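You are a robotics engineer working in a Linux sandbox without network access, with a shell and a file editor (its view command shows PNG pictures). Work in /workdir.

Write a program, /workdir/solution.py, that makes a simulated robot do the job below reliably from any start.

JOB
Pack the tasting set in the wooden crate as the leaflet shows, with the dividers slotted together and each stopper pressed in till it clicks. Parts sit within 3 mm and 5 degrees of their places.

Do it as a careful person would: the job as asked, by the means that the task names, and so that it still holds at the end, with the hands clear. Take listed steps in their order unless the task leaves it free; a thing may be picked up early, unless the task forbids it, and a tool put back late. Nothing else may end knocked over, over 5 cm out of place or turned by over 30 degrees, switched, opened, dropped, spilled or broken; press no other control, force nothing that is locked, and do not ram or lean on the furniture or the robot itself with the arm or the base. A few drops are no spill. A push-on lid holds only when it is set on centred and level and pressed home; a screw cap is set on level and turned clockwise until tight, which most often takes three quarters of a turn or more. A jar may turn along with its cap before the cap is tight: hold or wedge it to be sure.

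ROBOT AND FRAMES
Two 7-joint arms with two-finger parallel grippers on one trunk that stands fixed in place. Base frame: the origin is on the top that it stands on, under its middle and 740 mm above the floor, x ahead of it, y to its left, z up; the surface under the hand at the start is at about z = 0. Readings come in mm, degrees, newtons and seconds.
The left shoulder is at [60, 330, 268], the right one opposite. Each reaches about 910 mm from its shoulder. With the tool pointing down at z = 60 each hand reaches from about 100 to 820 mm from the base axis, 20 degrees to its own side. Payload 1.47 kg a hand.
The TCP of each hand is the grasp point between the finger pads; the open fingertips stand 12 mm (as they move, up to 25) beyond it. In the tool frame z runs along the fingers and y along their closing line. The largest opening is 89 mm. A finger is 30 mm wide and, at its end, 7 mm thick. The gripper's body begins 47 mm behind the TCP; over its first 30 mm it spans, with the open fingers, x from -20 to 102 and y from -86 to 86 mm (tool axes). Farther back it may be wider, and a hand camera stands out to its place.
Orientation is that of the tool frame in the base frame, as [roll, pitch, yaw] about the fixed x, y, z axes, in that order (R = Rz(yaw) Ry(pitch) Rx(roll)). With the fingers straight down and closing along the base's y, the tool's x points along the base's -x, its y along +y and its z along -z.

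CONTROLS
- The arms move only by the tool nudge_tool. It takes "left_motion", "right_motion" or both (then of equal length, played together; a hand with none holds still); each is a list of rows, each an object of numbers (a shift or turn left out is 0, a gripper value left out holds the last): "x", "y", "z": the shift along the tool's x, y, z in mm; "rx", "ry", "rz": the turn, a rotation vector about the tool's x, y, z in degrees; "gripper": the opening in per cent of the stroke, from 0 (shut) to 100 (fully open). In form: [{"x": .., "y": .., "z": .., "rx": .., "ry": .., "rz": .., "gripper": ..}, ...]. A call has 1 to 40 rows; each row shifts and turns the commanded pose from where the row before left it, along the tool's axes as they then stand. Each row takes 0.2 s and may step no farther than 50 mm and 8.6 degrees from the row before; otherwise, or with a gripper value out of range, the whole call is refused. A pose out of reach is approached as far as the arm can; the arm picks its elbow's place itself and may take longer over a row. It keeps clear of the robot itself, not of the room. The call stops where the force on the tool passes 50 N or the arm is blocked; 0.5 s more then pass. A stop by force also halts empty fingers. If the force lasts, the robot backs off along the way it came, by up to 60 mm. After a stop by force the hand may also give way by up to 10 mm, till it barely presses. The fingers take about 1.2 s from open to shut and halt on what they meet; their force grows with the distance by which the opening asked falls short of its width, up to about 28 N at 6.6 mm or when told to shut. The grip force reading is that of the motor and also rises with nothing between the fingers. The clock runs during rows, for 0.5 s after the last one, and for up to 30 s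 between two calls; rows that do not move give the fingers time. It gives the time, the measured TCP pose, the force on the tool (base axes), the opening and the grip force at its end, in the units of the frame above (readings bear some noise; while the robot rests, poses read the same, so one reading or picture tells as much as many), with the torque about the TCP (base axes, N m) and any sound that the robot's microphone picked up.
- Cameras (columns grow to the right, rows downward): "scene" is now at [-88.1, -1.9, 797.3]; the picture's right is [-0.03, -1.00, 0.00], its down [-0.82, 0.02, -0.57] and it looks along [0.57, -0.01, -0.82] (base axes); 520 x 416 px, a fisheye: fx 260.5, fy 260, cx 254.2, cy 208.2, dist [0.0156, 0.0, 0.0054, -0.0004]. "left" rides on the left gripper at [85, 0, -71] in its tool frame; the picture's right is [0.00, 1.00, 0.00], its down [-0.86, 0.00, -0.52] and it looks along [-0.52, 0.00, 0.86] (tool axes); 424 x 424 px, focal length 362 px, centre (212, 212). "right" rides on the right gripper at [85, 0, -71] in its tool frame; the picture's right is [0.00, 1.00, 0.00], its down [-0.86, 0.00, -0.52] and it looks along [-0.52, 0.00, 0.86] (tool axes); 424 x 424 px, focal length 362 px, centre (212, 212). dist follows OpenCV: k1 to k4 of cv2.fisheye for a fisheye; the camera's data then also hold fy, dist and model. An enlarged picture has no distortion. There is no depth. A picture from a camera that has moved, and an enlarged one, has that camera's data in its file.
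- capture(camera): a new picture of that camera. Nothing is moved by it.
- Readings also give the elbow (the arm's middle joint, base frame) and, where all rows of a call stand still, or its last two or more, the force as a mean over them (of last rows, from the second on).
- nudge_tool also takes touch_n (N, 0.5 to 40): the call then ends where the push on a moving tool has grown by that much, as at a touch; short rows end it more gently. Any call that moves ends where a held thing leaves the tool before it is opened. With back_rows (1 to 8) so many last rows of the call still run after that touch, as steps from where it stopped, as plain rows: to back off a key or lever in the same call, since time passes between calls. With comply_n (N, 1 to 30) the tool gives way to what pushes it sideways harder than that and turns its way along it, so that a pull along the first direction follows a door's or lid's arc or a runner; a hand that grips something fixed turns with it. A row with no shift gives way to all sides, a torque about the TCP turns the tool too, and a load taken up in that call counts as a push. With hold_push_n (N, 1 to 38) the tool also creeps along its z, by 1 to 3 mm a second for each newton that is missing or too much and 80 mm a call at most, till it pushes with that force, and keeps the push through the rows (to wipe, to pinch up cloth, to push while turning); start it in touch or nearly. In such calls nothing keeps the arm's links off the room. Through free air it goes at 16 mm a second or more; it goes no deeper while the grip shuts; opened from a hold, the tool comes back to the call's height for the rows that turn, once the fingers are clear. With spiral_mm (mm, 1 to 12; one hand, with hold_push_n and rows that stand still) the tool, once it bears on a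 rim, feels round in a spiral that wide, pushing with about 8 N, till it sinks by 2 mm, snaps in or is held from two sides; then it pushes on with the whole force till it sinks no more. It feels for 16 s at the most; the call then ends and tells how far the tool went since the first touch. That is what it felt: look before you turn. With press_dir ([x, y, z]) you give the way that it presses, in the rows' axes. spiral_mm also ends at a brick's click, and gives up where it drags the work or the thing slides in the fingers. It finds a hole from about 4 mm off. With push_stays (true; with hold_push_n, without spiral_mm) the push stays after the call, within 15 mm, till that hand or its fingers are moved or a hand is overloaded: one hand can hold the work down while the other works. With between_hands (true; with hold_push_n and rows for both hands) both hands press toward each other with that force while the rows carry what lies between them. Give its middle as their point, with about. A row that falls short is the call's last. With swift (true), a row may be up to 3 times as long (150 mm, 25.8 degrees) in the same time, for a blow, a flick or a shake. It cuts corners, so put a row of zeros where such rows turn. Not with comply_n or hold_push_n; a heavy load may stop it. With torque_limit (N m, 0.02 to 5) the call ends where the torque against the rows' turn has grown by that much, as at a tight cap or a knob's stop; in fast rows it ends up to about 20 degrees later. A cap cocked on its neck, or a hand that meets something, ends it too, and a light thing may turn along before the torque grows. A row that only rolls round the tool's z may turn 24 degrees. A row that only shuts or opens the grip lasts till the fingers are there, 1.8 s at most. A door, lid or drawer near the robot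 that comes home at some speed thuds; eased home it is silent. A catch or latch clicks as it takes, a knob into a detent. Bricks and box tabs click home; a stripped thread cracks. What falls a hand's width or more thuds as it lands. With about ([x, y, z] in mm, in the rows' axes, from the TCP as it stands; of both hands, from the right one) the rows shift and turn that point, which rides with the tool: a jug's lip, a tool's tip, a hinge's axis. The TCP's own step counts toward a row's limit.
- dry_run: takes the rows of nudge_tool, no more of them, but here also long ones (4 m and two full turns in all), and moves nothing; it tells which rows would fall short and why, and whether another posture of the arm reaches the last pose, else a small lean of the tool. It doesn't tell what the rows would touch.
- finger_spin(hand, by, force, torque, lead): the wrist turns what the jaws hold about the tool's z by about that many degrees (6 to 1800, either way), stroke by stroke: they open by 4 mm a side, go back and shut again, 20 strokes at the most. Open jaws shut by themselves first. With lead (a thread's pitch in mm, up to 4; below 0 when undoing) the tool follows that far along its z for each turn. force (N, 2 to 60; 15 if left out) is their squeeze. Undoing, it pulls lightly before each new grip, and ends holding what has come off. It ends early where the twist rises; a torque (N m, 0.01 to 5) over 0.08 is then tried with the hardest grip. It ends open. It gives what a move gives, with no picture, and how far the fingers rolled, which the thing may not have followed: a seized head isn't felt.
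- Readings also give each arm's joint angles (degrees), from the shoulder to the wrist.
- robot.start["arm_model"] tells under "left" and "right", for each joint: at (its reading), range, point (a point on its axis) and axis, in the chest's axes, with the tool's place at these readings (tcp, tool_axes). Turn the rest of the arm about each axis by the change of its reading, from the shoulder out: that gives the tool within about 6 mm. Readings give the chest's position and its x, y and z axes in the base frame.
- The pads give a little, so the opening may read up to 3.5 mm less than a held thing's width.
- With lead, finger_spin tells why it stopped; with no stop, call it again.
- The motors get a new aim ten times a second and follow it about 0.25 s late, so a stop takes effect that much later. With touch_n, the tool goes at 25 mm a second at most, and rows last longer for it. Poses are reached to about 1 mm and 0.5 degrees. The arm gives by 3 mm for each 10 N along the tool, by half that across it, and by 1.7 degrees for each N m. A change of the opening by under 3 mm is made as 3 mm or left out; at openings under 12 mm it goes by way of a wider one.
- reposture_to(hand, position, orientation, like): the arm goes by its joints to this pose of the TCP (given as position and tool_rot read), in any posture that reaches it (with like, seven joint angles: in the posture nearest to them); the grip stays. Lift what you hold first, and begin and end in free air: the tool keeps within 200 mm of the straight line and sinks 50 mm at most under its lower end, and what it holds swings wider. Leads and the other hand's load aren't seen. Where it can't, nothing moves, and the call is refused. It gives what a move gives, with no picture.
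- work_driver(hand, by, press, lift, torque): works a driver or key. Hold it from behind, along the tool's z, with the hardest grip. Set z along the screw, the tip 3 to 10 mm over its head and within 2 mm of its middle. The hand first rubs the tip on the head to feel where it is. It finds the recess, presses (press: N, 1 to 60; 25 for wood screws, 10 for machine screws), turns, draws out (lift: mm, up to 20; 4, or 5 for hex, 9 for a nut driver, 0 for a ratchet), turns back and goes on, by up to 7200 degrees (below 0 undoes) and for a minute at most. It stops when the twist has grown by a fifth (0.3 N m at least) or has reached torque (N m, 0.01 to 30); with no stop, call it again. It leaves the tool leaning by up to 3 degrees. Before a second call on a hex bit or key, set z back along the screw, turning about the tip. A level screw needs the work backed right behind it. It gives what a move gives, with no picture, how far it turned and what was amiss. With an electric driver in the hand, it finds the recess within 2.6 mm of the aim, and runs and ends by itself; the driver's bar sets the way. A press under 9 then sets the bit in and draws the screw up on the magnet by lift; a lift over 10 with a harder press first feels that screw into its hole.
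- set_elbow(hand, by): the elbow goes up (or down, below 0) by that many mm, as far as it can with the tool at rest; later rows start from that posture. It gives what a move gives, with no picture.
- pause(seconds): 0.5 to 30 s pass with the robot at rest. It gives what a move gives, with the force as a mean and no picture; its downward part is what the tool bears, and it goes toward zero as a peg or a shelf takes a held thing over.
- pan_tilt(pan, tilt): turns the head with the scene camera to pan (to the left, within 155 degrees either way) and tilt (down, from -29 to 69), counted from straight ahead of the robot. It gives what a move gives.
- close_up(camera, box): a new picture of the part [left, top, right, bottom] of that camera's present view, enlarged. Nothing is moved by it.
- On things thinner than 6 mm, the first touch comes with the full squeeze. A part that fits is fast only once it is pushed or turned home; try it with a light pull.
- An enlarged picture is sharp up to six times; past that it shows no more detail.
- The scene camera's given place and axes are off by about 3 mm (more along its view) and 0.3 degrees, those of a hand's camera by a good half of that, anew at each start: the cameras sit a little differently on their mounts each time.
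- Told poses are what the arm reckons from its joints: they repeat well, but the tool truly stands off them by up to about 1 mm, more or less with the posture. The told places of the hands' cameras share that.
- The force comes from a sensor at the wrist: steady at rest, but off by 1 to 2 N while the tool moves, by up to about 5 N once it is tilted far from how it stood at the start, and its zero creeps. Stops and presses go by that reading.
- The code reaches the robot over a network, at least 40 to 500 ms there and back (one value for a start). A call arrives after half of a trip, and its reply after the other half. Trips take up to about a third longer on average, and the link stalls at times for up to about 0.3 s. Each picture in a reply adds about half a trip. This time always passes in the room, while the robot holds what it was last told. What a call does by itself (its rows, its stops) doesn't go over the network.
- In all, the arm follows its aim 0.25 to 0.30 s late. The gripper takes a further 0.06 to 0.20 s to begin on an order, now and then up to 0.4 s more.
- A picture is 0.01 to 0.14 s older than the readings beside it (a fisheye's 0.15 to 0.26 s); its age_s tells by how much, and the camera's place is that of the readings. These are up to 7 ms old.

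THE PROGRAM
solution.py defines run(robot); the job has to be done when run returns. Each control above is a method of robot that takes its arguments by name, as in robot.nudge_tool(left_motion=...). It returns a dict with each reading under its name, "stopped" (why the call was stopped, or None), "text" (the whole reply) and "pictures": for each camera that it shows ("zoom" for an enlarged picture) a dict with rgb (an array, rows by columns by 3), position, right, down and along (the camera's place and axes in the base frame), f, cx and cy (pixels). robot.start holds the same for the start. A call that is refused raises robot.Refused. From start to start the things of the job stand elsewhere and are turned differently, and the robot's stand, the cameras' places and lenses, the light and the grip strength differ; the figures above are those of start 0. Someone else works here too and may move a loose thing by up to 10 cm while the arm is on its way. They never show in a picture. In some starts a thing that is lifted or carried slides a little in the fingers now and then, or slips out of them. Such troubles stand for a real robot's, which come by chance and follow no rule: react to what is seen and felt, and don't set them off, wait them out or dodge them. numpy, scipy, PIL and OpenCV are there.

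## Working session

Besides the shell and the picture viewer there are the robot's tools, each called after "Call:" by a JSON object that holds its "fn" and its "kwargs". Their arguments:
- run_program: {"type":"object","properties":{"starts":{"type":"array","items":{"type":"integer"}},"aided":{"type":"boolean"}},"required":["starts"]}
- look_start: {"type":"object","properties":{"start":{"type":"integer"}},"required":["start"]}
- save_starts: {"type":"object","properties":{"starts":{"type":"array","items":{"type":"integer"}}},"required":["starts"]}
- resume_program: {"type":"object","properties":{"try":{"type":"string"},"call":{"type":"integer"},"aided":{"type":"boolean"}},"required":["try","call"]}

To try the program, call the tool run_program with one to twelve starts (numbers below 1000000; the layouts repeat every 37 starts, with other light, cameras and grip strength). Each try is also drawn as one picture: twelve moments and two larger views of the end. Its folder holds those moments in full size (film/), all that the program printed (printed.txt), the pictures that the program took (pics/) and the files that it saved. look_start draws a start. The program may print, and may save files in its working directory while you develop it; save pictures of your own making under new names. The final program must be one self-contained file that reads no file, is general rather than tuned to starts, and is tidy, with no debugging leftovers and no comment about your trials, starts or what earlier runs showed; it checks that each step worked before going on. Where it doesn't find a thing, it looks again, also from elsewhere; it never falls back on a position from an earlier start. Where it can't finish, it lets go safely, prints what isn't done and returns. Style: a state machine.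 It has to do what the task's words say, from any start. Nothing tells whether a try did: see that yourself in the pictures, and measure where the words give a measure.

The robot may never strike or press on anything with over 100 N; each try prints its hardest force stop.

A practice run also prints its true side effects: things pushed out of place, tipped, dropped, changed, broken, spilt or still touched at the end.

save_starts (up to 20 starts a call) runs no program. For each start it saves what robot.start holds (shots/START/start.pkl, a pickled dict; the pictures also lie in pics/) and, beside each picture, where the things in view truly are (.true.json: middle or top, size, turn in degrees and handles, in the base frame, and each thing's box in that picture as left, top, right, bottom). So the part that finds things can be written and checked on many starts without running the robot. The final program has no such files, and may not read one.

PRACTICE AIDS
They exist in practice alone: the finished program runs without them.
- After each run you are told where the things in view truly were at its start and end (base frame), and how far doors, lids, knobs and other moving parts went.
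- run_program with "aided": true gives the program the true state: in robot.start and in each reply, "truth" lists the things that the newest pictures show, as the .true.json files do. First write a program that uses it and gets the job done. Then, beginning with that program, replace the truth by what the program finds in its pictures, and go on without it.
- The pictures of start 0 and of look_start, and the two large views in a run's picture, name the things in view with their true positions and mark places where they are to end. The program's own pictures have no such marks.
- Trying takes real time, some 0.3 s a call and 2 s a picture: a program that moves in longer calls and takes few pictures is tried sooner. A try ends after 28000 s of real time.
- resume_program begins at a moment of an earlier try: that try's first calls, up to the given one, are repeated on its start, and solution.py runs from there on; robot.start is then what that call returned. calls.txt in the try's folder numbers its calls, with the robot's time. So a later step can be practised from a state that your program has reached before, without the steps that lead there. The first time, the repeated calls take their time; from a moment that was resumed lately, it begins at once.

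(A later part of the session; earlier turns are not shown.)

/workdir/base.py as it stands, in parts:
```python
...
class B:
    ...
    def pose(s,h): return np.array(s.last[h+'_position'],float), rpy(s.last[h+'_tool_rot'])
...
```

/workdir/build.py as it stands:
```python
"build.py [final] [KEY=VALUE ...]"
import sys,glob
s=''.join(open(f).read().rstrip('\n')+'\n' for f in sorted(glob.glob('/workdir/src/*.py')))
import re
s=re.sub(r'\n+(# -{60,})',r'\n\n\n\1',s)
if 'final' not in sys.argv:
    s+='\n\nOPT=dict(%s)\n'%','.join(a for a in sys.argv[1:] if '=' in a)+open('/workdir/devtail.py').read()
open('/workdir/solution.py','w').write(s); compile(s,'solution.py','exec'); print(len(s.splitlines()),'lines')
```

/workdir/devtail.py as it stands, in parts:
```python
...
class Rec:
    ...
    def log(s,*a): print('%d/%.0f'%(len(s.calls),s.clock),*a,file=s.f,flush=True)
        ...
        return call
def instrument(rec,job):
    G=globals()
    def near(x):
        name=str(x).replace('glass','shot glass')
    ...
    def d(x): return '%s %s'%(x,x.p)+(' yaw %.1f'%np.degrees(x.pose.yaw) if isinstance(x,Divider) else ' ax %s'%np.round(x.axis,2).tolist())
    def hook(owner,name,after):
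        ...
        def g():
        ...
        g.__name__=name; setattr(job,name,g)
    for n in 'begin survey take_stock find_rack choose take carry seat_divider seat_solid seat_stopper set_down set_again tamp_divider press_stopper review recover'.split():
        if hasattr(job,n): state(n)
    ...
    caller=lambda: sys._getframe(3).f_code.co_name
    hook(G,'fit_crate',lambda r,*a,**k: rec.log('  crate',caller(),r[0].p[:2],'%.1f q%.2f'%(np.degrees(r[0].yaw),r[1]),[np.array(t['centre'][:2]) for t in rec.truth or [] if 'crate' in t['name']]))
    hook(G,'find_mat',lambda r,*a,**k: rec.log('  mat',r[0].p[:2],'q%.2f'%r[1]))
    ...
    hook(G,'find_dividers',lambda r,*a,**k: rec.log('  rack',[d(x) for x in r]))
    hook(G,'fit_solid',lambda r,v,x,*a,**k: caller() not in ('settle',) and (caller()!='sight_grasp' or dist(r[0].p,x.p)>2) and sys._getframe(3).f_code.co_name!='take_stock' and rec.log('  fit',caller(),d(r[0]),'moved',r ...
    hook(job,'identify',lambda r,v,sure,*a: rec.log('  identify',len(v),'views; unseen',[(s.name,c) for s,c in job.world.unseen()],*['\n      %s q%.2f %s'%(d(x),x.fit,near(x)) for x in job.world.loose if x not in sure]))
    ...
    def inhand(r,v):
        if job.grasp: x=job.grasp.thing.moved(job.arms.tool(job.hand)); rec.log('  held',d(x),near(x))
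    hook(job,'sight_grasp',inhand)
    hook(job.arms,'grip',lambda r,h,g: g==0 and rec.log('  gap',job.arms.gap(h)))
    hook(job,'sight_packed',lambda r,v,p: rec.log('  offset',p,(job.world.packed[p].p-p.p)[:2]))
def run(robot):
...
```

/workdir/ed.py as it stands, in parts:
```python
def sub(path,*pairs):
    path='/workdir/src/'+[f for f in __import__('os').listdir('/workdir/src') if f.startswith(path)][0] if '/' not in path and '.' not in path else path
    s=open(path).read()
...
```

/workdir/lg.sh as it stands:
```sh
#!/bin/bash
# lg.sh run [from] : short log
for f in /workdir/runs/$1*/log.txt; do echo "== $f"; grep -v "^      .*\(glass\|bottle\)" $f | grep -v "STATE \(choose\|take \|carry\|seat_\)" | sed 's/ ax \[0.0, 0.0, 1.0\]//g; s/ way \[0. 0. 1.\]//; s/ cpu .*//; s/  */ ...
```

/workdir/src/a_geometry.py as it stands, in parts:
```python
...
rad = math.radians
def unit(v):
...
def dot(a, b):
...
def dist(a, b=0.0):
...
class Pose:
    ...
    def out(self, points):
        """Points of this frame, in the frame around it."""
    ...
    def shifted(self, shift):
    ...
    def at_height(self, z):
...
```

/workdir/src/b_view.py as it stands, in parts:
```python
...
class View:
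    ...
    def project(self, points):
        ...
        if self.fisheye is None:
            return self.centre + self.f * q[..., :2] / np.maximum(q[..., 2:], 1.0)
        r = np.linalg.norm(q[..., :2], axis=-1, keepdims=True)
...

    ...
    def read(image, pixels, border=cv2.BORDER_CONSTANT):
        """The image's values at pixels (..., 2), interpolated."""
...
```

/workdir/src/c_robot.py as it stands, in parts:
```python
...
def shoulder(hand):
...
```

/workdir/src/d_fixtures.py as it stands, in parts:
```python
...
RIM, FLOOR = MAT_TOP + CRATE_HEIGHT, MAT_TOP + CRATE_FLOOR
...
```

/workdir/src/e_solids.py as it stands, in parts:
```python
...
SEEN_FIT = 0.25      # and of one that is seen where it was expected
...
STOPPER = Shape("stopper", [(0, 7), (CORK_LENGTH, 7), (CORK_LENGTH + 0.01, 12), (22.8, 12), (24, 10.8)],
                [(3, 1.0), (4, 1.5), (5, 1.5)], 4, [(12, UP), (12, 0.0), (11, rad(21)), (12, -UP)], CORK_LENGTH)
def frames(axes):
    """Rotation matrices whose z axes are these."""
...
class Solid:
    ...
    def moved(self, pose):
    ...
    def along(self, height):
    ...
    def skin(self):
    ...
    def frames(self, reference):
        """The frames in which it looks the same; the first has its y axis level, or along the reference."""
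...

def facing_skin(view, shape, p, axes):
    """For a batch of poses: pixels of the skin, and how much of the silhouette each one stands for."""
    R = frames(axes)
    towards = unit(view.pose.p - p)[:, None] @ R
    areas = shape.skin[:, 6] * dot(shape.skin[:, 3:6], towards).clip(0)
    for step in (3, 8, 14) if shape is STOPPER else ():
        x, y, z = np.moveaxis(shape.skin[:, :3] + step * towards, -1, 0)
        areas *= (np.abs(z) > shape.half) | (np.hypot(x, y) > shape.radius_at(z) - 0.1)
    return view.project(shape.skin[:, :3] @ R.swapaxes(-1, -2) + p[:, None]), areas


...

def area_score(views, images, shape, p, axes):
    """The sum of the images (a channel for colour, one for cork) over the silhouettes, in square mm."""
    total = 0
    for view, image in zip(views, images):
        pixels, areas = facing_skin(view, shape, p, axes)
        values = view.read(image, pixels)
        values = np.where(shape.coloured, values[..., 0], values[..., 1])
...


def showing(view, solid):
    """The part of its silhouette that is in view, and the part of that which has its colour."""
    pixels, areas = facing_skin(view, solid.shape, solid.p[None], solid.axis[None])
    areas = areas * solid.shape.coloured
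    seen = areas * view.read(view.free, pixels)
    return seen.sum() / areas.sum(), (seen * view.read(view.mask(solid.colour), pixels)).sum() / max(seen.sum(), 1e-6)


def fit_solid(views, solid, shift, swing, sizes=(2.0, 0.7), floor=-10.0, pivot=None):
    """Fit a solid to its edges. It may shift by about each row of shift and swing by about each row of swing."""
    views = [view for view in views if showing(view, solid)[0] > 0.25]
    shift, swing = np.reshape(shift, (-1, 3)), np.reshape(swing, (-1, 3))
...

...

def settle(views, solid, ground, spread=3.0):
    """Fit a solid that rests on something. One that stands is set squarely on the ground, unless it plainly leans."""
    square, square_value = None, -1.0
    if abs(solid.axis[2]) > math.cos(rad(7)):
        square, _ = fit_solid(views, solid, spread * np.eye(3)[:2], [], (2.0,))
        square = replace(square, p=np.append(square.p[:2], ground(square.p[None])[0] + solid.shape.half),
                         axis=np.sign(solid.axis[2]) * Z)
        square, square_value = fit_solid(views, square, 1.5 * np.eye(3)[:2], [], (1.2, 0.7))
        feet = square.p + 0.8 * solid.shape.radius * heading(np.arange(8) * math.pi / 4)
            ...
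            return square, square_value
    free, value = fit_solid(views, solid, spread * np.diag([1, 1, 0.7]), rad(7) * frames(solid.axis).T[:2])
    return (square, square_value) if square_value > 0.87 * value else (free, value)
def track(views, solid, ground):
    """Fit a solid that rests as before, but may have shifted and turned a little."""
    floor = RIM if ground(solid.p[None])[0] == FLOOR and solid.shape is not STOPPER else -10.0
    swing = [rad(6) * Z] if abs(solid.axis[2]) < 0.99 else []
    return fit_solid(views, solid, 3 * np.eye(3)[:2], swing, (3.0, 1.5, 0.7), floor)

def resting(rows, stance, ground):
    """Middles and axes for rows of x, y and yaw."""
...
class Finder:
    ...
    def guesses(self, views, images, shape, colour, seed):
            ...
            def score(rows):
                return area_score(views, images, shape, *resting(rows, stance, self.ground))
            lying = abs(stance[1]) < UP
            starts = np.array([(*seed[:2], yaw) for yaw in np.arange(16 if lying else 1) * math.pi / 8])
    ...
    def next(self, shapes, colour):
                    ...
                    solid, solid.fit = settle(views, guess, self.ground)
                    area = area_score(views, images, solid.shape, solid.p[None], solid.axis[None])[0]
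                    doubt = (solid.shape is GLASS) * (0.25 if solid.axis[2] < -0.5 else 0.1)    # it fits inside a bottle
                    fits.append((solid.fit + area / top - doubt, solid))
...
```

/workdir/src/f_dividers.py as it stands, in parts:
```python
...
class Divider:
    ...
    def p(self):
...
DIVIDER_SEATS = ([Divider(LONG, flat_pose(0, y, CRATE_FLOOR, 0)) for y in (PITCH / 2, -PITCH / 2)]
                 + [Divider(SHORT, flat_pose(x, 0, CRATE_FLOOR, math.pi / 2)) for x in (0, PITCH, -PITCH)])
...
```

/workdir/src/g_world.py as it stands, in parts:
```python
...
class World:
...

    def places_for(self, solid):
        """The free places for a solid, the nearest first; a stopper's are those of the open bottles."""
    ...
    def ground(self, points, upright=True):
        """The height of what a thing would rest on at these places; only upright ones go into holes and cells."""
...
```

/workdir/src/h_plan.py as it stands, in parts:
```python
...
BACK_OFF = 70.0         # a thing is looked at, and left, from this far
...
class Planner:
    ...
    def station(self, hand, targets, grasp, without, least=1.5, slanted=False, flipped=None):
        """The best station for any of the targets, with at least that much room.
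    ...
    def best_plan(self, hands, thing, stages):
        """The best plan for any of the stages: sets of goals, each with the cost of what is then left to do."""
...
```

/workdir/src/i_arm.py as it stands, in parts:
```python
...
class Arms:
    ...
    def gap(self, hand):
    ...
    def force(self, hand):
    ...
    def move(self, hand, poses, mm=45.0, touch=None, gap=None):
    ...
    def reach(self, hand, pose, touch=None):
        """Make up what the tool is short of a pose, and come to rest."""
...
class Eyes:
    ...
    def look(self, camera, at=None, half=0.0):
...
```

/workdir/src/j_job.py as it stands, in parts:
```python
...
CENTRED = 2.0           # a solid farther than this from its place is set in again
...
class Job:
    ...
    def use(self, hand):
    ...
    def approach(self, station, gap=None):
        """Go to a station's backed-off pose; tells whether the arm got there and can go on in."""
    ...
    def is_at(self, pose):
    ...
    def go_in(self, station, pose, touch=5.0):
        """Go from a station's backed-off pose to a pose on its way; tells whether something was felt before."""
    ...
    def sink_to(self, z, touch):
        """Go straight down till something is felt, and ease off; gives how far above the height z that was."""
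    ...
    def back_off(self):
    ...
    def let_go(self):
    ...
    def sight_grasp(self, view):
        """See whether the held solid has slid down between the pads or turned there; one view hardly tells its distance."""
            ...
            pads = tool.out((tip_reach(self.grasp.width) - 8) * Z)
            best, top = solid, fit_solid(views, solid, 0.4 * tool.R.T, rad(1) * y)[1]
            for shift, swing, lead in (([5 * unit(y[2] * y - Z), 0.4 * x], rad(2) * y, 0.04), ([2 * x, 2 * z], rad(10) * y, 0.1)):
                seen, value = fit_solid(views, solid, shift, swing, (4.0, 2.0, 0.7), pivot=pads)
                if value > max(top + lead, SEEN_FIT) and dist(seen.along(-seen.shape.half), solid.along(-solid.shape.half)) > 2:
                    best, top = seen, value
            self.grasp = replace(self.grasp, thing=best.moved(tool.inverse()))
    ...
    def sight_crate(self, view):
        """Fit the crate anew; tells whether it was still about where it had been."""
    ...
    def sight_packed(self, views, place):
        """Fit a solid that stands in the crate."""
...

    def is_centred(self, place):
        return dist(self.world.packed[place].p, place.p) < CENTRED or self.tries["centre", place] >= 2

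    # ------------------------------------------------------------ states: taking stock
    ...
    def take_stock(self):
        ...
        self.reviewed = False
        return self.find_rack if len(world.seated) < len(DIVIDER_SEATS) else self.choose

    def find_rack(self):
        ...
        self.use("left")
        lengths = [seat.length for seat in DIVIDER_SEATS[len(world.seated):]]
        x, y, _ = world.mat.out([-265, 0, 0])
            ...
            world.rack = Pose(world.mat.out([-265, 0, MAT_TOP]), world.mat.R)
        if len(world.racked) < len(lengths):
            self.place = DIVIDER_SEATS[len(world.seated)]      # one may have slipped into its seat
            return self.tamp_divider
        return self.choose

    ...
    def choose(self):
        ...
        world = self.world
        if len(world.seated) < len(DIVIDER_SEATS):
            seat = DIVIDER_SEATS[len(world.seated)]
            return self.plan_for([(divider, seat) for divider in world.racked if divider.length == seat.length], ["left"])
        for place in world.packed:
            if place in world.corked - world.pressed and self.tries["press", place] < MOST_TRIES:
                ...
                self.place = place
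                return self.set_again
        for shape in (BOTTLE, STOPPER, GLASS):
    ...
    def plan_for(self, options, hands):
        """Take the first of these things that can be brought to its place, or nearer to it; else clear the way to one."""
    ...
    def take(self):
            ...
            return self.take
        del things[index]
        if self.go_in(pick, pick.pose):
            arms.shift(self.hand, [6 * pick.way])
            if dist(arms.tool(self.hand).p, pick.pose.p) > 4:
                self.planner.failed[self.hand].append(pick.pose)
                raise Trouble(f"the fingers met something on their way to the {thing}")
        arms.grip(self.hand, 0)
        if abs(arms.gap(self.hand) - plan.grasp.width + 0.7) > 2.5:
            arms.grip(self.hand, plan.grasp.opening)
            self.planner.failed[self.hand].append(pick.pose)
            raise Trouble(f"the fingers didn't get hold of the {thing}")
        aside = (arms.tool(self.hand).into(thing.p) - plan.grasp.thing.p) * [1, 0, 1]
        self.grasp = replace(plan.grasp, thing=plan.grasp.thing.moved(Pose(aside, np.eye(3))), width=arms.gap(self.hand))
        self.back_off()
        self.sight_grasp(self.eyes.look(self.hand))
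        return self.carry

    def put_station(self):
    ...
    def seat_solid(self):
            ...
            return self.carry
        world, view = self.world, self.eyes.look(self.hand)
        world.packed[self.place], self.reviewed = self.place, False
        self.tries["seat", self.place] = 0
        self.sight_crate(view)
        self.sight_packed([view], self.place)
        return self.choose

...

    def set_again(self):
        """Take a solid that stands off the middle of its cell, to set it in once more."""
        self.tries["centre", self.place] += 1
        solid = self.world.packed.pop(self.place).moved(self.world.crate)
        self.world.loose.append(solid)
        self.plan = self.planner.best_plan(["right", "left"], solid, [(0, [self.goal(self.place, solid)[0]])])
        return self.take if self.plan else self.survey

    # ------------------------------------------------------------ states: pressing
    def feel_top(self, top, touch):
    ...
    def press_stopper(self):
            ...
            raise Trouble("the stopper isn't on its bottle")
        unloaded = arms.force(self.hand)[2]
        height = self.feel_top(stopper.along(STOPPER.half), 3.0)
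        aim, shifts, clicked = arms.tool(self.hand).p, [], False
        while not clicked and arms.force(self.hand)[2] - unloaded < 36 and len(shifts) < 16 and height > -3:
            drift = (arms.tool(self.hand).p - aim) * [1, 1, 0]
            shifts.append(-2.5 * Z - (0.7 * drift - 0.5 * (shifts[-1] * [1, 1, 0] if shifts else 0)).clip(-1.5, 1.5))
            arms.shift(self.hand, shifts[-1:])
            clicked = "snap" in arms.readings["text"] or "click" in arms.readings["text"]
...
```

```bash
cd /workdir; cat ed.py; cat > tmp/e1.py <<'EOF'
import sys; sys.path.insert(0,'/workdir')
from ed import sub
# --- solids in the crate: what lies below the rim is hidden
sub('e','''def facing_skin(view, shape, p, axes):
    """For a batch of poses: pixels of the skin, and how much of the silhouette each one stands for."""
    R = frames(axes)
    towards = unit(view.pose.p - p)[:, None] @ R
    areas = shape.skin[:, 6] * dot(shape.skin[:, 3:6], towards).clip(0)
''','''def hidden_below(ground, p):
    """For solids with their middles at these places: the height below which the crate hides them."""
    return np.where(ground(p) == FLOOR, RIM, -10.0)


def facing_skin(view, shape, p, axes, floor):
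    """For a batch of poses: pixels of the skin, and how much of the silhouette each one stands for."""
    R = frames(axes)
    towards = unit(view.pose.p - p)[:, None] @ R
    points = shape.skin[:, :3] @ R.swapaxes(-1, -2) + p[:, None]
    areas = shape.skin[:, 6] * dot(shape.skin[:, 3:6], towards).clip(0) * (points[..., 2] > np.reshape(floor, (-1, 1)))
''',
'''    return view.project(shape.skin[:, :3] @ R.swapaxes(-1, -2) + p[:, None]), areas
''','''    return view.project(points), areas
''',
'''def area_score(views, images, shape, p, axes):''','''def area_score(views, images, shape, p, axes, ground):''',
'''    total = 0
    for view, image in zip(views, images):
        pixels, areas = facing_skin(view, shape, p, axes)
''','''    total, floor = 0, hidden_below(ground, p)
    for view, image in zip(views, images):
        pixels, areas = facing_skin(view, shape, p, axes, floor)
''',
'''def showing(view, solid):''','''def showing(view, solid, floor=-10.0):''',
'''facing_skin(view, solid.shape, solid.p[None], solid.axis[None])''','''facing_skin(view, solid.shape, solid.p[None], solid.axis[None], floor)''',
'''    return seen.sum() / areas.sum(), (seen''','''    return seen.sum() / max(areas.sum(), 1e-6), (seen''',
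'''if showing(view, solid)[0] > 0.25]''','''if showing(view, solid, floor)[0] > 0.25]''',
'''    square, square_value = None, -1.0
    if abs(solid.axis[2]) > math.cos(rad(7)):
        square, _ = fit_solid(views, solid, spread * np.eye(3)[:2], [], (2.0,))
''','''    square, square_value, floor = None, -1.0, hidden_below(ground, solid.p)
    if abs(solid.axis[2]) > math.cos(rad(7)):
        square, _ = fit_solid(views, solid, spread * np.eye(3)[:2], [], (2.0,), floor)
''',
'''1.5 * np.eye(3)[:2], [], (1.2, 0.7))''','''1.5 * np.eye(3)[:2], [], (1.2, 0.7), floor)''',
'''rad(7) * frames(solid.axis).T[:2])''','''rad(7) * frames(solid.axis).T[:2], floor=floor)''',
'''    floor = RIM if ground(solid.p[None])[0] == FLOOR and solid.shape is not STOPPER else -10.0
    swing''','''    swing''',
'''swing, (3.0, 1.5, 0.7), floor)''','''swing, (3.0, 1.5, 0.7), hidden_below(ground, solid.p))''',
'''*resting(rows, stance, self.ground))
            lying''','''*resting(rows, stance, self.ground), self.ground)
            lying''',
'''solid.p[None], solid.axis[None])[0]
                    doubt''','''solid.p[None], solid.axis[None], self.ground)[0]
                    doubt''')
sub('g','''    def places_for(self, solid):''','''    def free_seats(self):
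        return [seat for seat in DIVIDER_SEATS if seat not in self.seated]

    def places_for(self, solid):''')
sub('j','''            best, top = solid, fit_solid(views, solid, 0.4 * tool.R.T, rad(1) * y)[1]
            for shift, swing, lead in (([5 * unit(y[2] * y - Z), 0.4 * x], rad(2) * y, 0.04), ([2 * x, 2 * z], rad(10) * y, 0.1)):
                seen, value = fit_solid(views, solid, shift, swing, (4.0, 2.0, 0.7), pivot=pads)
                if value > max(top + lead, SEEN_FIT) and dist(seen.along(-seen.shape.half), solid.along(-solid.shape.half)) > 2:
''','''            best, top = solid, fit_solid(views, solid, 0.6 * tool.R.T, rad(1) * y)[1]
            for shift, swing, lead in ((5 * unit(y[2] * y - Z), [], 0.06), ([2 * x, 2 * z], rad(10) * y, 0.2)):
                seen, value = fit_solid(views, solid, shift, swing, (4.0, 2.0, 0.7), pivot=pads)
                if value > max(top + lead, SEEN_FIT) and dist(seen.along(-seen.shape.half), solid.along(-solid.shape.half)) > 3:
''',
'''        return self.find_rack if len(world.seated) < len(DIVIDER_SEATS) else self.choose''','''        return self.find_rack if world.free_seats() else self.choose''',
'''        lengths = [seat.length for seat in DIVIDER_SEATS[len(world.seated):]]''','''        lengths = [seat.length for seat in world.free_seats()]''',
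'''        if len(world.racked) < len(lengths):
            self.place = DIVIDER_SEATS[len(world.seated)]      # one may have slipped into its seat
            return self.tamp_divider
''','''        if len(world.racked) < len(lengths) and self.place in world.free_seats():
            return self.tamp_divider      # it may have slipped into its seat
''',
'''        if len(world.seated) < len(DIVIDER_SEATS):
            seat = DIVIDER_SEATS[len(world.seated)]
            return self.plan_for([(divider, seat) for divider in world.racked if divider.length == seat.length], ["left"])
''','''        if seats := world.free_seats():
            options = [(divider, seat) for divider in world.racked for seat in seats if divider.length == seat.length == seats[0].length]
            options.sort(key=lambda option: [dist(p, shoulder("left")) for p in (option[0].p, world.crate.out(option[1].p))])
            return self.plan_for(options, ["left", "right"])
''',
'''                return self.set_again''','''                return self.centre''',
'''        del things[index]
        if self.go_in(pick, pick.pose):
''','''        del things[index]
        self.seize()
        self.back_off()
        self.sight_grasp(self.eyes.look(self.hand))
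        return self.carry

    def seize(self):
        """Go in and shut the fingers."""
        plan, arms, pick, thing = self.plan, self.arms, self.plan.pick, self.plan.pick.target
        if self.go_in(pick, pick.pose):
''',
''', width=arms.gap(self.hand))
        self.back_off()
        self.sight_grasp(self.eyes.look(self.hand))
        return self.carry
''',''', width=arms.gap(self.hand))
''',
'''    def set_again(self):
        """Take a solid that stands off the middle of its cell, to set it in once more."""
        self.tries["centre", self.place] += 1
        solid = self.world.packed.pop(self.place).moved(self.world.crate)
        self.world.loose.append(solid)
        self.plan = self.planner.best_plan(["right", "left"], solid, [(0, [self.goal(self.place, solid)[0]])])
        return self.take if self.plan else self.survey
''','''    def centre(self):
        """Lift a solid that stands off the middle of its cell just clear of the floor, and shift it."""
        world, arms, place = self.world, self.arms, self.place
        self.tries["centre", place] += 1
        plan = self.plan = self.planner.best_plan(["right", "left"], world.packed[place].moved(world.crate), [(0, [place.moved(world.crate)])])
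        if plan is None:
            return self.choose
        self.use(plan.hand)
        if not self.approach(plan.pick, plan.grasp.opening):
            return self.choose
        self.inspect(place)
        solid = world.packed[place].moved(world.crate)
        plan.pick = self.planner.station(self.hand, [solid], plan.grasp, solid, 0.0)
        if plan.pick is None or not self.is_at(plan.pick.above):
            return self.choose
        self.seize()
        tool = arms.tool(self.hand)
        goal = tool.shifted(world.crate.out(place.p) - tool.out(self.grasp.thing.p)).at_height(tool.p[2])
        arms.move(self.hand, [tool.shifted(4 * Z)], 4.0)
        arms.reach(self.hand, goal.shifted(4 * Z), 4.0)
        self.sink_to(goal.p[2], 3.0)
        self.exit = goal.shifted(BACK_OFF * Z)
        self.let_go()
        self.inspect(place)
        return self.choose
''',
'''        world, view = self.world, self.eyes.look(self.hand)
        world.packed[self.place], self.reviewed = self.place, False
        self.tries["seat", self.place] = 0
        self.sight_crate(view)
        self.sight_packed([view], self.place)
''','''        self.world.packed[self.place] = self.place
        self.tries["seat", self.place] = 0
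        self.inspect(self.place)
''',
'''    def is_centred(self, place):
        return dist(self.world.packed[place].p, place.p) < CENTRED or self.tries["centre", place] >= 2
''','''    def inspect(self, place):
        """Measure a solid in the crate from the hand that stands over it."""
        view, self.reviewed = self.eyes.look(self.hand), False
        self.sight_crate(view)
        self.sight_packed([view], place)

    def is_centred(self, place):
        return dist(self.world.packed[place].p, place.p) < CENTRED or self.tries["centre", place] >= 3
''',
'''        unloaded = arms.force(self.hand)[2]
        height = self.feel_top(stopper.along(STOPPER.half), 3.0)
        aim, shifts, clicked = arms.tool(self.hand).p, [], False
        while not clicked and arms.force(self.hand)[2] - unloaded < 36 and len(shifts) < 16 and height > -3:
            drift = (arms.tool(self.hand).p - aim) * [1, 1, 0]
            shifts.append(-2.5 * Z - (0.7 * drift - 0.5 * (shifts[-1] * [1, 1, 0] if shifts else 0)).clip(-1.5, 1.5))
''','''        unloaded = arms.force(self.hand)
        height = self.feel_top(stopper.along(STOPPER.half), 3.0)
        shifts, clicked = [], False
        while not clicked and (push := arms.force(self.hand) - unloaded)[2] < 36 and len(shifts) < 16 and height > -3:
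            shifts.append((push / 3).clip(-1, 1) * [1, 1, 0] - 2.5 * Z)
''')
s=open('/workdir/devtail.py').read()
s=s.replace('set_again','centre').replace("        if job.grasp: x=job.grasp.thing.moved(job.arms.tool(job.hand)); rec.log('  held',d(x),near(x))","        if job.grasp: x=job.grasp.thing.moved(job.arms.tool(job.hand)); rec.log('  held',d(x),near(x),'gap',job.arms.gap(job.hand))")
s=s.replace("(job.world.packed[p].p-p.p)[:2]))","(job.world.packed[p].p-p.p)[:2],'q%.2f'%LAST[0],near(job.world.packed[p].moved(job.world.crate))))")
s=s.replace("hook(G,'fit_solid',lambda r,v,x,*a,**k: caller() not in ('settle',)","hook(G,'fit_solid',lambda r,v,x,*a,**k: not LAST.__setitem__(0,r[1]) and caller() not in ('settle','sight_packed')")
s=s.replace("(caller()!='sight_grasp' or dist(r[0].p,x.p)>2)","(caller()!='sight_grasp' or dist(r[0].p,x.p)>3)")
s=s.replace("def instrument(rec,job):\n","LAST=[0]\ndef instrument(rec,job):\n")
s=s.replace("hook(G,'fit_crate',lambda r,*a,**k: rec.log(","hook(G,'fit_crate',lambda r,*a,**k: (r[1]<0.4 or caller()!='sight_crate' or any(dist(t['centre'][:2],r[0].p[:2])>1.3 for t in rec.truth or [] if 'crate' in t['name'])) and rec.log(")
open('/workdir/devtail.py','w').write(s)
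EOF
python3 tmp/e1.py && python3 build.py most=6
```

```text
def sub(path,*pairs):
    path='/workdir/src/'+[f for f in __import__('os').listdir('/workdir/src') if f.startswith(path)][0] if '/' not in path and '.' not in path else path
    s=open(path).read()
    for a,b in zip(pairs[::2],pairs[1::2]):
        assert s.count(a)==1,(s.count(a),a)
        s=s.replace(a,b)
    open(path,'w').write(s)
2279 lines
```

Call:
{"fn": "run_program", "kwargs": {"starts": [0,1,2,4], "aided": true}}

```text
start 0: the program ran to its end; ended at 1765 s after 1052 calls; force stops 0; side effects: none; picture: runs/023_start0/film.png
truly, at the start (base frame, mm): wooden crate middle [315.0, 130.0, 35.0], turned -90.0 degrees; long divider middle [355.0, 398.0, 32.0], turned -90.0 degrees; long divider middle [395.0, 398.0, 32.0], turned -90.0 degrees; short divider middle [235.0, 390.0, 32.0], turned -90.0 degrees; short divider middle [275.0, 390.0, 32.0], turned -90.0 degrees; short divider middle [315.0, 390.0, 32.0], turned -90.0 degrees; blue bottle middle [309.0, -264.0, 57.0], turned 121.0 degrees; blue shot glass middle [180.0, -100.0, 39.0], turned -58.0 degrees; blue shot glass middle [272.0, -108.0, 39.0], turned -18.0 degrees; blue shot glass middle [363.0, -172.0, 39.0], turned -92.0 degrees; green bottle middle [383.0, -264.0, 57.0], turned -152.0 degrees; green shot glass middle [77.0, -59.0, 30.0], turned 83.0 degrees; green shot glass middle [314.0, -35.0, 39.0], turned 107.0 degrees; green shot glass middle [394.0, -106.0, 39.0], turned 90.0 degrees; orange bottle middle [232.0, -249.0, 57.0], turned -92.0 degrees; orange shot glass middle [394.0, -42.0, 39.0], turned 90.0 degrees
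truly, at the end (base frame, mm): wooden crate middle [316.0, 130.0, 35.0], turned -90.0 degrees; long divider middle [288.0, 130.0, 38.0], turned -90.0 degrees; long divider middle [345.0, 130.0, 38.0], turned -90.0 degrees; short divider middle [317.0, 187.0, 38.0], turned -180.0 degrees; short divider middle [316.0, 129.0, 38.0], turned -180.0 degrees; short divider middle [317.0, 73.0, 38.0], turned 180.0 degrees; blue bottle middle [375.0, 217.0, 63.0], turned 121.0 degrees; blue shot glass middle [180.0, -100.0, 39.0], turned -58.0 degrees; blue shot glass middle [272.0, -108.0, 39.0], turned -18.0 degrees; blue shot glass middle [363.0, -172.0, 39.0], turned -92.0 degrees; green bottle middle [316.0, 216.0, 63.0], turned -152.0 degrees; green shot glass middle [77.0, -59.0, 30.0], turned 83.0 degrees; green shot glass middle [314.0, -35.0, 39.0], turned 107.0 degrees; green shot glass middle [394.0, -106.0, 39.0], turned 90.0 degrees; orange bottle middle [261.0, 216.0, 63.0], turned -91.0 degrees; orange shot glass middle [394.0, -42.0, 39.0], turned 90.0 degrees
Trouble in state take: it found no way there; nothing moved
Trouble in state take: it found no way there; nothing moved
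Trouble in state take: it found no way there; nothing moved
Trouble in state take: it found no way there; nothing moved
Trouble in state take: it found no way there; nothing moved
Trouble in state take: it found no way there; nothing moved
Trouble in state centre: the green bottle doesn't stand in its cell
Not done: orange glass not packed, orange glass not packed, orange glass not packed, green glass not packed, green glass not packed, green glass not packed, blue glass not packed, blue glass not packed, blue glass not packed, green bottle not centred, stopper of the orange bottle not clicked in
calls 1052 clock 1764.5 cpu 76

start 1: the program ran to its end; ended at 1354 s after 747 calls; force stops 0; side effects: none; picture: runs/023_start1/film.png
truly, at the start (base frame, mm): wooden crate middle [365.0, 30.0, 35.0], turned -90.0 degrees; long divider middle [405.0, 298.0, 32.0], turned -90.0 degrees; long divider middle [445.0, 298.0, 32.0], turned -90.0 degrees; short divider middle [285.0, 290.0, 32.0], turned -90.0 degrees; short divider middle [325.0, 290.0, 32.0], turned -90.0 degrees; short divider middle [365.0, 290.0, 32.0], turned -90.0 degrees; blue bottle middle [383.0, -352.0, 57.0], turned 43.0 degrees; blue shot glass middle [149.0, -160.0, 30.0], turned -1.0 degrees; blue shot glass middle [559.0, -239.0, 20.0], turned -92.0 degrees; blue shot glass middle [444.0, -270.0, 39.0], turned 90.0 degrees; green bottle middle [472.0, -354.0, 57.0], turned -92.0 degrees; green shot glass middle [207.0, -241.0, 39.0], turned -169.0 degrees; green shot glass middle [357.0, -142.0, 39.0], turned 90.0 degrees; green shot glass middle [444.0, -206.0, 39.0], turned 90.0 degrees; orange bottle middle [274.0, -311.0, 57.0], turned -42.0 degrees;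 orange shot glass middle [444.0, -142.0, 39.0], turned 90.0 degrees
truly, at the end (base frame, mm): wooden crate middle [365.0, 30.0, 35.0], turned -90.0 degrees; long divider middle [337.0, 30.0, 38.0], turned -90.0 degrees; long divider middle [394.0, 30.0, 38.0], turned -90.0 degrees; short divider middle [366.0, 88.0, 38.0], turned 0.0 degrees; short divider middle [366.0, 30.0, 38.0], turned -180.0 degrees; short divider middle [366.0, -27.0, 38.0], turned 180.0 degrees; blue bottle middle [423.0, 116.0, 63.0], turned 43.0 degrees; blue shot glass middle [149.0, -160.0, 30.0], turned -1.0 degrees; blue shot glass middle [559.0, -239.0, 20.0], turned -92.0 degrees; blue shot glass middle [444.0, -270.0, 39.0], turned 90.0 degrees; green bottle middle [364.0, 115.0, 63.0], turned 29.0 degrees; green shot glass middle [207.0, -241.0, 39.0], turned -169.0 degrees; green shot glass middle [357.0, -142.0, 39.0], turned 90.0 degrees; green shot glass middle [444.0, -206.0, 39.0], turned 90.0 degrees; orange bottle middle [308.0, 116.0, 63.0], turned -42.0 degrees; orange shot glass middle [444.0, -142.0, 39.0], turned 90.0 degrees
Trouble in state press_stopper: the stopper isn't on its bottle
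Trouble in state carry: the blue bottle doesn't stand in its cell
Trouble in state carry: the blue bottle doesn't stand in its cell
Trouble in state carry: the blue bottle doesn't stand in its cell
Trouble in state carry: the blue bottle doesn't stand in its cell
Trouble in state carry: the blue bottle doesn't stand in its cell
Trouble in state carry: the blue bottle doesn't stand in its cell
Not done: orange glass not packed, orange glass not packed, orange glass not packed, green glass not packed, green glass not packed, green glass not packed, blue glass not packed, blue glass not packed, blue glass not packed, stopper of the orange bottle not clicked in, stopper of the green bottle not clicked in, stopper of the blue bottle not clicked in
calls 747 clock 1354.3 cpu 40

start 2: the program ran to its end; ended at 1932 s after 1310 calls; force stops 0; side effects: none; picture: runs/023_start2/film.png
truly, at the start (base frame, mm): wooden crate middle [315.0, 30.0, 35.0], turned -90.0 degrees; long divider middle [355.0, 298.0, 32.0], turned -90.0 degrees; long divider middle [395.0, 298.0, 32.0], turned -90.0 degrees; short divider middle [235.0, 290.0, 32.0], turned -90.0 degrees; short divider middle [275.0, 290.0, 32.0], turned -90.0 degrees; short divider middle [315.0, 290.0, 32.0], turned -90.0 degrees; blue bottle middle [291.0, -308.0, 57.0], turned -136.0 degrees; blue shot glass middle [220.0, -142.0, 39.0], turned 90.0 degrees; blue shot glass middle [504.0, -336.0, 20.0], turned -116.0 degrees; blue shot glass middle [394.0, -270.0, 39.0], turned 90.0 degrees; green bottle middle [394.0, -334.0, 57.0], turned 90.0 degrees; green shot glass middle [163.0, -207.0, 39.0], turned 4.0 degrees; green shot glass middle [283.0, -136.0, 39.0], turned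 23.0 degrees; green shot glass middle [394.0, -206.0, 39.0], turned 90.0 degrees; orange bottle middle [189.0, -345.0, 57.0], turned -116.0 degrees; orange shot glass middle [394.0, -142.0, 39.0], turned 90.0 degrees
truly, at the end (base frame, mm): wooden crate middle [314.0, 31.0, 35.0], turned -90.0 degrees; long divider middle [286.0, 31.0, 38.0], turned -90.0 degrees; long divider middle [343.0, 32.0, 38.0], turned -89.0 degrees; short divider middle [314.0, 88.0, 38.0], turned -179.0 degrees; short divider middle [314.0, 32.0, 38.0], turned 0.0 degrees; short divider middle [315.0, -26.0, 38.0], turned -179.0 degrees; blue bottle middle [371.0, 119.0, 63.0], turned -137.0 degrees; blue shot glass middle [371.0, 60.0, 45.0], turned 75.0 degrees; blue shot glass middle [373.0, -54.0, 45.0], turned 16.0 degrees; blue shot glass middle [371.0, 3.0, 45.0], turned 136.0 degrees; green bottle middle [315.0, 118.0, 63.0], turned 90.0 degrees; green shot glass middle [316.0, -55.0, 45.0], turned 4.0 degrees; green shot glass middle [314.0, 59.0, 45.0], turned 83.0 degrees; green shot glass middle [314.0, 3.0, 45.0], turned 121.0 degrees; orange bottle middle [258.0, 117.0, 63.0], turned 44.0 degrees; orange shot glass middle [256.0, 59.0, 45.0], turned 45.0 degrees
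Trouble in state centre: the green bottle doesn't stand in its cell
Trouble in state centre: the green bottle doesn't stand in its cell
Trouble in state centre: the green bottle doesn't stand in its cell
Trouble in state take: stopped in row 5 (right hand): the held thing left the tool; the commanded pose is now the measured one
Trouble in state review: the blue bottle doesn't stand in its cell
Trouble in state review: the blue bottle doesn't stand in its cell
Trouble in state review: the blue bottle doesn't stand in its cell
The tasting set is packed.
calls 1310 clock 1931.8 cpu 89

start 4: the program ran to its end; ended at 1151 s after 671 calls; force stops 0; side effects: none; picture: runs/023_start4/film.png
truly, at the start (base frame, mm): wooden crate middle [365.0, -20.0, 35.0], turned -90.0 degrees; long divider middle [405.0, 248.0, 32.0], turned -90.0 degrees; long divider middle [445.0, 248.0, 32.0], turned -90.0 degrees; short divider middle [285.0, 240.0, 32.0], turned -90.0 degrees; short divider middle [325.0, 240.0, 32.0], turned -90.0 degrees; short divider middle [365.0, 240.0, 32.0], turned -90.0 degrees; blue bottle middle [368.0, -408.0, 57.0], turned -53.0 degrees; blue shot glass middle [208.0, -333.0, 39.0], turned -87.0 degrees; blue shot glass middle [357.0, -256.0, 39.0], turned 90.0 degrees; blue shot glass middle [444.0, -320.0, 39.0], turned 90.0 degrees; green bottle middle [484.0, -378.0, 57.0], turned 175.0 degrees; green shot glass middle [259.0, -215.0, 39.0], turned -72.0 degrees; green shot glass middle [333.0, -186.0, 39.0], turned 112.0 degrees; green shot glass middle [444.0, -256.0, 39.0], turned 90.0 degrees; orange shot glass middle [444.0, -192.0, 39.0], turned 90.0 degrees; orange shot glass middle [155.0, -221.0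, 30.0], turned 46.0 degrees
truly, at the end (base frame, mm): wooden crate middle [365.0, -20.0, 35.0], turned -90.0 degrees; long divider middle [336.0, -21.0, 38.0], turned -90.0 degrees; long divider middle [393.0, -21.0, 38.0], turned -90.0 degrees; short divider middle [365.0, 37.0, 38.0], turned 0.0 degrees; short divider middle [365.0, -20.0, 38.0], turned -180.0 degrees; short divider middle [365.0, -77.0, 38.0], turned -180.0 degrees; blue bottle middle [422.0, 66.0, 63.0], turned -53.0 degrees; blue shot glass middle [208.0, -333.0, 39.0], turned -87.0 degrees; blue shot glass middle [357.0, -256.0, 39.0], turned 90.0 degrees; blue shot glass middle [444.0, -320.0, 39.0], turned 90.0 degrees; green bottle middle [365.0, 64.0, 63.0], turned 176.0 degrees; green shot glass middle [259.0, -215.0, 39.0], turned -72.0 degrees; green shot glass middle [333.0, -186.0, 39.0], turned 112.0 degrees; green shot glass middle [444.0, -256.0, 39.0], turned 90.0 degrees; orange shot glass middle [444.0, -192.0, 39.0], turned 90.0 degrees; orange shot glass middle [155.0, -221.0, 30.0], turned 46.0 degrees
Trouble in state take: it found no way there; nothing moved
Trouble in state take: it found no way there; nothing moved
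Trouble in state take: it found no way there; nothing moved
Trouble in state take: it found no way there; nothing moved
Trouble in state take: it found no way there; nothing moved
Trouble in state take: it found no way there; nothing moved
Trouble in state take: it found no way there; nothing moved
Not done: orange bottle not packed, orange glass not packed, orange glass not packed, orange glass not packed, green glass not packed, green glass not packed, green glass not packed, blue glass not packed, blue glass not packed, blue glass not packed, stopper of the orange bottle not clicked in, stopper of the green bottle not clicked in, stopper of the blue bottle not clicked in
calls 671 clock 1151.2 cpu 93
```

```bash
cd /workdir; W=170 ./lg.sh 023_start0 | grep -v "  *div \|held \(long\|short\)\|drift\| mat \|find_crate\|crate survey" | sed -n 30,175p
```

```text
191/328 lower -0.3 xy [ 0.4 -0.6] F [-0.3, 0.2, 1.6]
194/332 plan short divider [234.7 388.6 9. ] yaw -90.1 left b0 w3 c0/9/5 lean 0/0 to short divider [314.7 187.1 63. ] yaw -0.1
198/336 REFUSED reposture_to it found no way there; nothing moved
198/336 STATE recover
199/337 STATE survey
205/350 REPOSTURE left
242/403 STATE take_stock
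242/403 identify 8 views; unseen [] 
 stopper [194.2 34.1 21. ] q0.36 
259/442 identify 11 views; unseen [] 
 stopper [194.3 33.7 21. ] q0.34 
259/442 STATE find_rack
265/459 REPOSTURE right
278/490 rack ['short divider [314.3 388.7 9. ] yaw -89.9', 'short divider [274.4 388.4 9. ] yaw -90.0', 'short divider [234.7 388.6 9. ] yaw -90.2']
278/490 plan short divider [234.7 388.6 9. ] yaw -90.2 left b0 w3 c0/11/5 lean 0/0 to short divider [314.8 186.8 63. ] yaw -0.1
285/510 REFUSED reposture_to it found no way there; nothing moved
285/510 STATE recover
286/511 STATE survey
291/525 REPOSTURE left
328/576 STATE take_stock
328/576 identify 8 views; unseen [] 
 stopper [194. 33.8 21. ] q0.37 
345/615 identify 11 views; unseen [] 
 stopper [194.9 34. 22.8] ax [-0.02, -0.01, 1.0] q0.42 
345/615 STATE find_rack
352/633 REPOSTURE right
367/667 rack ['short divider [314.4 388.9 9. ] yaw -89.9', 'short divider [274.6 388.5 9. ] yaw -90.0', 'short divider [234.8 388.8 9. ] yaw -90.1']
367/667 plan short divider [234.8 388.8 9. ] yaw -90.1 left b0 w3 c0/11/5 lean 0/0 to short divider [314.5 186.8 63. ] yaw -0.1
374/686 REFUSED reposture_to it found no way there; nothing moved
374/686 STATE recover
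375/687 STATE survey
381/702 REPOSTURE left
413/749 STATE take_stock
413/749 identify 8 views; unseen []
413/749 STATE find_rack
420/765 REPOSTURE right
434/798 rack ['short divider [314.3 388.7 9. ] yaw -90.0', 'short divider [274.4 388.3 9. ] yaw -90.1', 'short divider [234.6 388.6 9. ] yaw -90.2']
434/798 plan short divider [234.6 388.6 9. ] yaw -90.2 left b0 w3 c0/11/5 lean 0/0 to short divider [314.3 187. 63. ] yaw -0.1
441/817 REFUSED reposture_to it found no way there; nothing moved
441/817 STATE recover
442/818 STATE survey
448/833 REPOSTURE left
484/885 STATE take_stock
484/885 identify 8 views; unseen []
484/885 STATE find_rack
491/901 REPOSTURE right
505/933 rack ['short divider [314.4 388.5 9. ] yaw -89.9', 'short divider [274.5 388.3 9. ] yaw -90.1', 'short divider [234.7 388.5 9. ] yaw -90.2']
505/933 plan short divider [234.7 388.5 9. ] yaw -90.2 left b0 w3 c0/11/5 lean 0/0 to short divider [314.7 186.9 63. ] yaw -0.2
513/954 REFUSED reposture_to it found no way there; nothing moved
513/954 STATE recover
514/955 STATE survey
520/969 REPOSTURE left
555/1020 STATE take_stock
555/1020 identify 8 views; unseen []
555/1020 STATE find_rack
561/1035 REPOSTURE right
575/1068 rack ['short divider [314.2 388.6 9. ] yaw -90.0', 'short divider [274.4 388.4 9. ] yaw -90.1', 'short divider [234.5 388.6 9. ] yaw -90.1']
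575/1068 plan short divider [234.5 388.6 9. ] yaw -90.1 left b0 w3 c0/11/5 lean 0/0 to short divider [314.5 186.8 63. ] yaw -0.1
582/1087 REFUSED reposture_to it found no way there; nothing moved
582/1087 STATE recover
583/1088 STATE survey
589/1104 REPOSTURE left
627/1159 STATE take_stock
627/1159 identify 8 views; unseen []
627/1159 STATE find_rack
634/1175 REPOSTURE right
649/1208 rack ['short divider [314.3 388.8 9. ] yaw -90.0', 'short divider [274.3 388.5 9. ] yaw -90.0', 'short divider [234.5 388.8 9. ] yaw -90.0']
649/1208 plan short divider [234.5 388.8 9. ] yaw -90.0 left b0 w3 c0/11/5 lean 0/0 to short divider [314.5 187. 63. ] yaw -0.1
656/1234 REPOSTURE left
666/1246 gap 2.7
681/1265 lower 42.1 xy [ 0.2 -0.5] F [-1.0, 0.1, 1.2]
682/1266 shift [-0. -0. -4.] [315.3 186.1 100.9] F [-1.8 0.5 0.2]
683/1267 shift [-0.5 -0. 0. ] [315.4 186. 100.9] F [-0.9 0.5 0.3]
685/1273 sink 0.1
690/1280 STATE tamp_divider
695/1285 gap 0.0
699/1293 lower 0.3 xy [0.4 0.4] F [-0.9, 0.1, 1.8]
701/1295 plan short divider [274.3 388.5 9. ] yaw -90.0 left b0 w3 c0/11/1 lean 0/0 to short divider [314.6 129.7 63. ] yaw -0.0
710/1308 gap 2.7
725/1333 lower 0.1 xy [-0.4 -0.4] F [-0.4, 0.0, 0.8]
728/1337 STATE tamp_divider
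733/1342 gap 0.0
737/1350 lower 0.4 xy [ 0.2 -0.3] F [-0.5, 0.4, 1.3]
739/1352 plan short divider [314.3 388.8 9. ] yaw -90.0 left b0 w3 c0/17/3 lean 0/0 to short divider [315.2 72.4 63. ] yaw -0.1
739/1352 NO ROUTE [315.4 129.5 153.9] [314.3 388.8 127.2]
742/1360 REPOSTURE left
754/1383 gap 2.7
770/1407 lower 0.2 xy [-0.6 -0.2] F [-0.3, 0.2, 1.4]
774/1413 STATE tamp_divider
779/1420 gap 0.0
782/1427 lower 0.0 xy [ 0.7 -0.2] F [-0.4, 0.0, 1.8]
784/1429 plan orange bottle [ 231.8 -248.4 56.5] right b-15 w23 c1/7/6 lean 15/15 to orange bottle [258.5 215.1 63.5]
789/1441 REPOSTURE left
796/1451 fit track orange bottle [ 231.9 -249.6 56.5] moved [ 0.1 -1.2 0. ] 0deg q0.46 err [-0.1 -0.6 -0.5] tilt 0
802/1461 gap 22.5
805/1464 held orange bottle [ 231.7 -249.6 127.1] ax [0.0, -0.0, 1.0] err [-0.3 -0.6 0.1] tilt 0 gap 22.5
812/1474 fit sight_grasp orange bottle [253.5 211.6 131.4] ax [0.04, 0.02, 1.0] moved [-5.4 -3.1 -2.6] 2deg q0.42 err [-5.5 -3.4 -3.6] tilt 0
812/1474 held orange bottle [258.9 214.7 134. ] ax [-0.0, -0.0, 1.0] err [-0.1 -0.3 -1. ] tilt 0 gap 22.5
817/1481 lower -0.7 xy [0.6 0. ] F [-0.1, 1.2, 0.3]
823/1487 offset orange bottle [-1.1 1.6] q0.49 err [-0.3 0.9 -0.5] tilt 0
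823/1487 plan blue bottle [ 307.3 -263.3 56.5] right b0 w23 c0/6/3 lean 0/0 to blue bottle [373.1 214.1 63.5]
829/1495 fit track blue bottle [ 308.8 -264.3 56.5] moved [ 1.5 -1. 0. ] 0deg q0.49 err [-0.2 -0.3 -0.5] tilt 0
832/1502 gap 22.5
836/1505 fit sight_grasp blue bottle [ 305.5 -261.3 121. ] ax [-0.01, 0.01, 1.0] moved [-2.8 2.8 -4.9] 1deg q0.37 err [-2.5 2.7 -5. ] tilt 0
836/1505 held blue bottle [ 308.3 -264.1 125.9] ax [0.0, -0.0, 1.0] err [ 0.3 -0.1 -0.1] tilt 0 gap 22.5
843/1515 fit sight_grasp blue bottle [370.3 217.5 129.1] ax [0.0, -0.0, 1.0] moved [-3.2 3.3 -4.4] 0deg q0.46 err [-3.7 3.5 -4.9] tilt 0
843/1515 held blue bottle [373.5 214.2 133.5] ax [-0.0, 0.0, 1.0] err [-0.5 0.2 -0.5] tilt 0 gap 22.5
850/1525 lower -0.5 xy [ 0.6 -0.1] F [-0.7, 0.9, 0.4]
856/1530 offset blue bottle [0.5 1.3] q0.75 err [ 0.2 -0.4 -0.5] tilt 0
856/1530 plan green bottle [ 382.4 -264.5 56.5] right b0 w23 c0/1/0 lean 0/0 to green bottle [315.9 215.1 63.5]
862/1537 fit track green bottle [ 383.1 -264.2 56.5] moved [0.7 0.3 0. ] 0deg q0.51 err [ 0.1 -0.2 -0.5] tilt 0
865/1544 gap 21.9
868/1546 fit sight_grasp green bottle [ 380.2 -261.1 122.2] ax [-0.01, 0.02, 1.0] moved [-2.9 2.8 -4.5] 1deg q0.50 err [-2.8 2.9 -4.8] tilt 0
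868/1546 held green bottle [ 383. -263.9 126.7] ax [-0.0, 0.0, 1.0] err [ 0. 0.1 -0.3] tilt 0 gap 21.9
875/1555 fit sight_grasp green bottle [312.4 217.9 128.8] ax [-0.0, 0.01, 1.0] moved [-3.4 3.3 -4.7] 0deg q0.44 err [-3.6 2.9 -5.2] tilt 0
875/1555 held green bottle [315.7 214.6 133.5] ax [-0.0, 0.0, 1.0] err [-0.3 -0.4 -0.5] tilt 0 gap 21.9
881/1564 lower -0.5 xy [-0.3 0.5] F [-0.6, 1.1, 0.3]
888/1570 offset green bottle [0.7 0.6] q0.69 err [ 0.3 -0.8 -0.5] tilt 0
888/1570 plan stopper [194.7 34.9 22.8] ax [-0.02, -0.01, 1.0] right b0 w24 c0/11/0 lean 1/0 to stopper [374. 214.4 120. ]
896/1578 fit track stopper [194.8 33.8 22.8] ax [-0.02, -0.01, 1.0] moved [ 0.1 -1.2 0. ] 0deg q0.65 
899/1584 gap 24.0
903/1587 fit sight_grasp stopper [192.3 33.3 90.1] ax [0.1, 0.02, 0.99] moved [-2.4 -0.6 -2.8] 7deg q0.61 
903/1587 held stopper [194.7 34. 92.9] ax [-0.02, -0.01, 1.0] gap 24.0
909/1593 fit sight_grasp stopper [371.7 213.9 187.6] ax [0.11, 0.03, 0.99] moved [-2.2 -0.6 -2.4] 7deg q0.62 
909/1593 held stopper [374. 214.5 190. ] ax [-0.0, -0.0, 1.0] gap 24.0
910/1593 offset blue bottle [-0.3 1.4] q0.70 err [ 0.2 0.6 -0.5] tilt 0
914/1602 lower 1.5 xy [0.5 0.4] F [-0.6, 0.9, 0.9]
917/1606 STATE press_stopper
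924/1611 fit press_stopper stopper [373.5 215.2 110. ] moved [-0.8 -0.3 0. ] 0deg q0.40 
925/1614 gap 0.0
930/1622 lower 0.2 xy [0.4 0.4] F [-0.8, 1.2, 0.5]
931/1622 shift [-0.2 -0.1 -2.5] [374. 215.8 146.2] F [-1.2 0.5 3. ]
932/1624 shift [-0.3 -0.3 -2.5] [373.8 215.7 146. ] F [-0.6 0.5 6.2]
933/1624 shift [-0.1 -0.3 -2.5] [373.7 216. 145.9] F [-0.7 -0.2 9. ]
934/1626 shift [-0.1 -0.5 -2.5] [373.7 216.4 145.8] F [-1.1 -0.5 12.8]
935/1626 shift [-0.3 -0.6 -2.5] [373.7 216.3 145.7] F [-1.3 -0.4 15.3]
936/1628 shift [-0.3 -0.6 -2.5] [373.6 216.6 145.6] F [-1.1 -1.1 17.7]
937/1628 ['heard: snap']
937/1628 shift [-0.3 -0.8 -2.5] [373.6 215.9 144.7] F [-0.9 -0.5 20.1]
938/1631 shift [0.3 0.8 2.5] [373.4 215.9 145.9] F [-0.5 0.9 -0.2]
941/1634 plan stopper [137.3 57.1 13.4] ax [0.0, -0.0, 1.0] right b0 w24 c0/1/0 lean 0/0 to stopper [316.6 214.7 120. ]
947/1640 fit track stopper [136.6 56.7 13.4] ax [0.0, -0.0, 1.0] moved [-0.7 -0.3 0. ] 0deg q0.64 
950/1647 gap 23.7
955/1650 fit sight_grasp stopper [133.4 56.3 79.6] ax [0.11, 0.02, 0.99] moved [-2.6 -0.7 -3.3] 6deg q0.55 
955/1650 held stopper [136. 57. 83.] ax [0.01, -0.0, 1.0] gap 23.7
962/1657 held stopper [316.9 214.7 189.8] ax [-0.01, 0.0, 1.0] gap 23.7
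```

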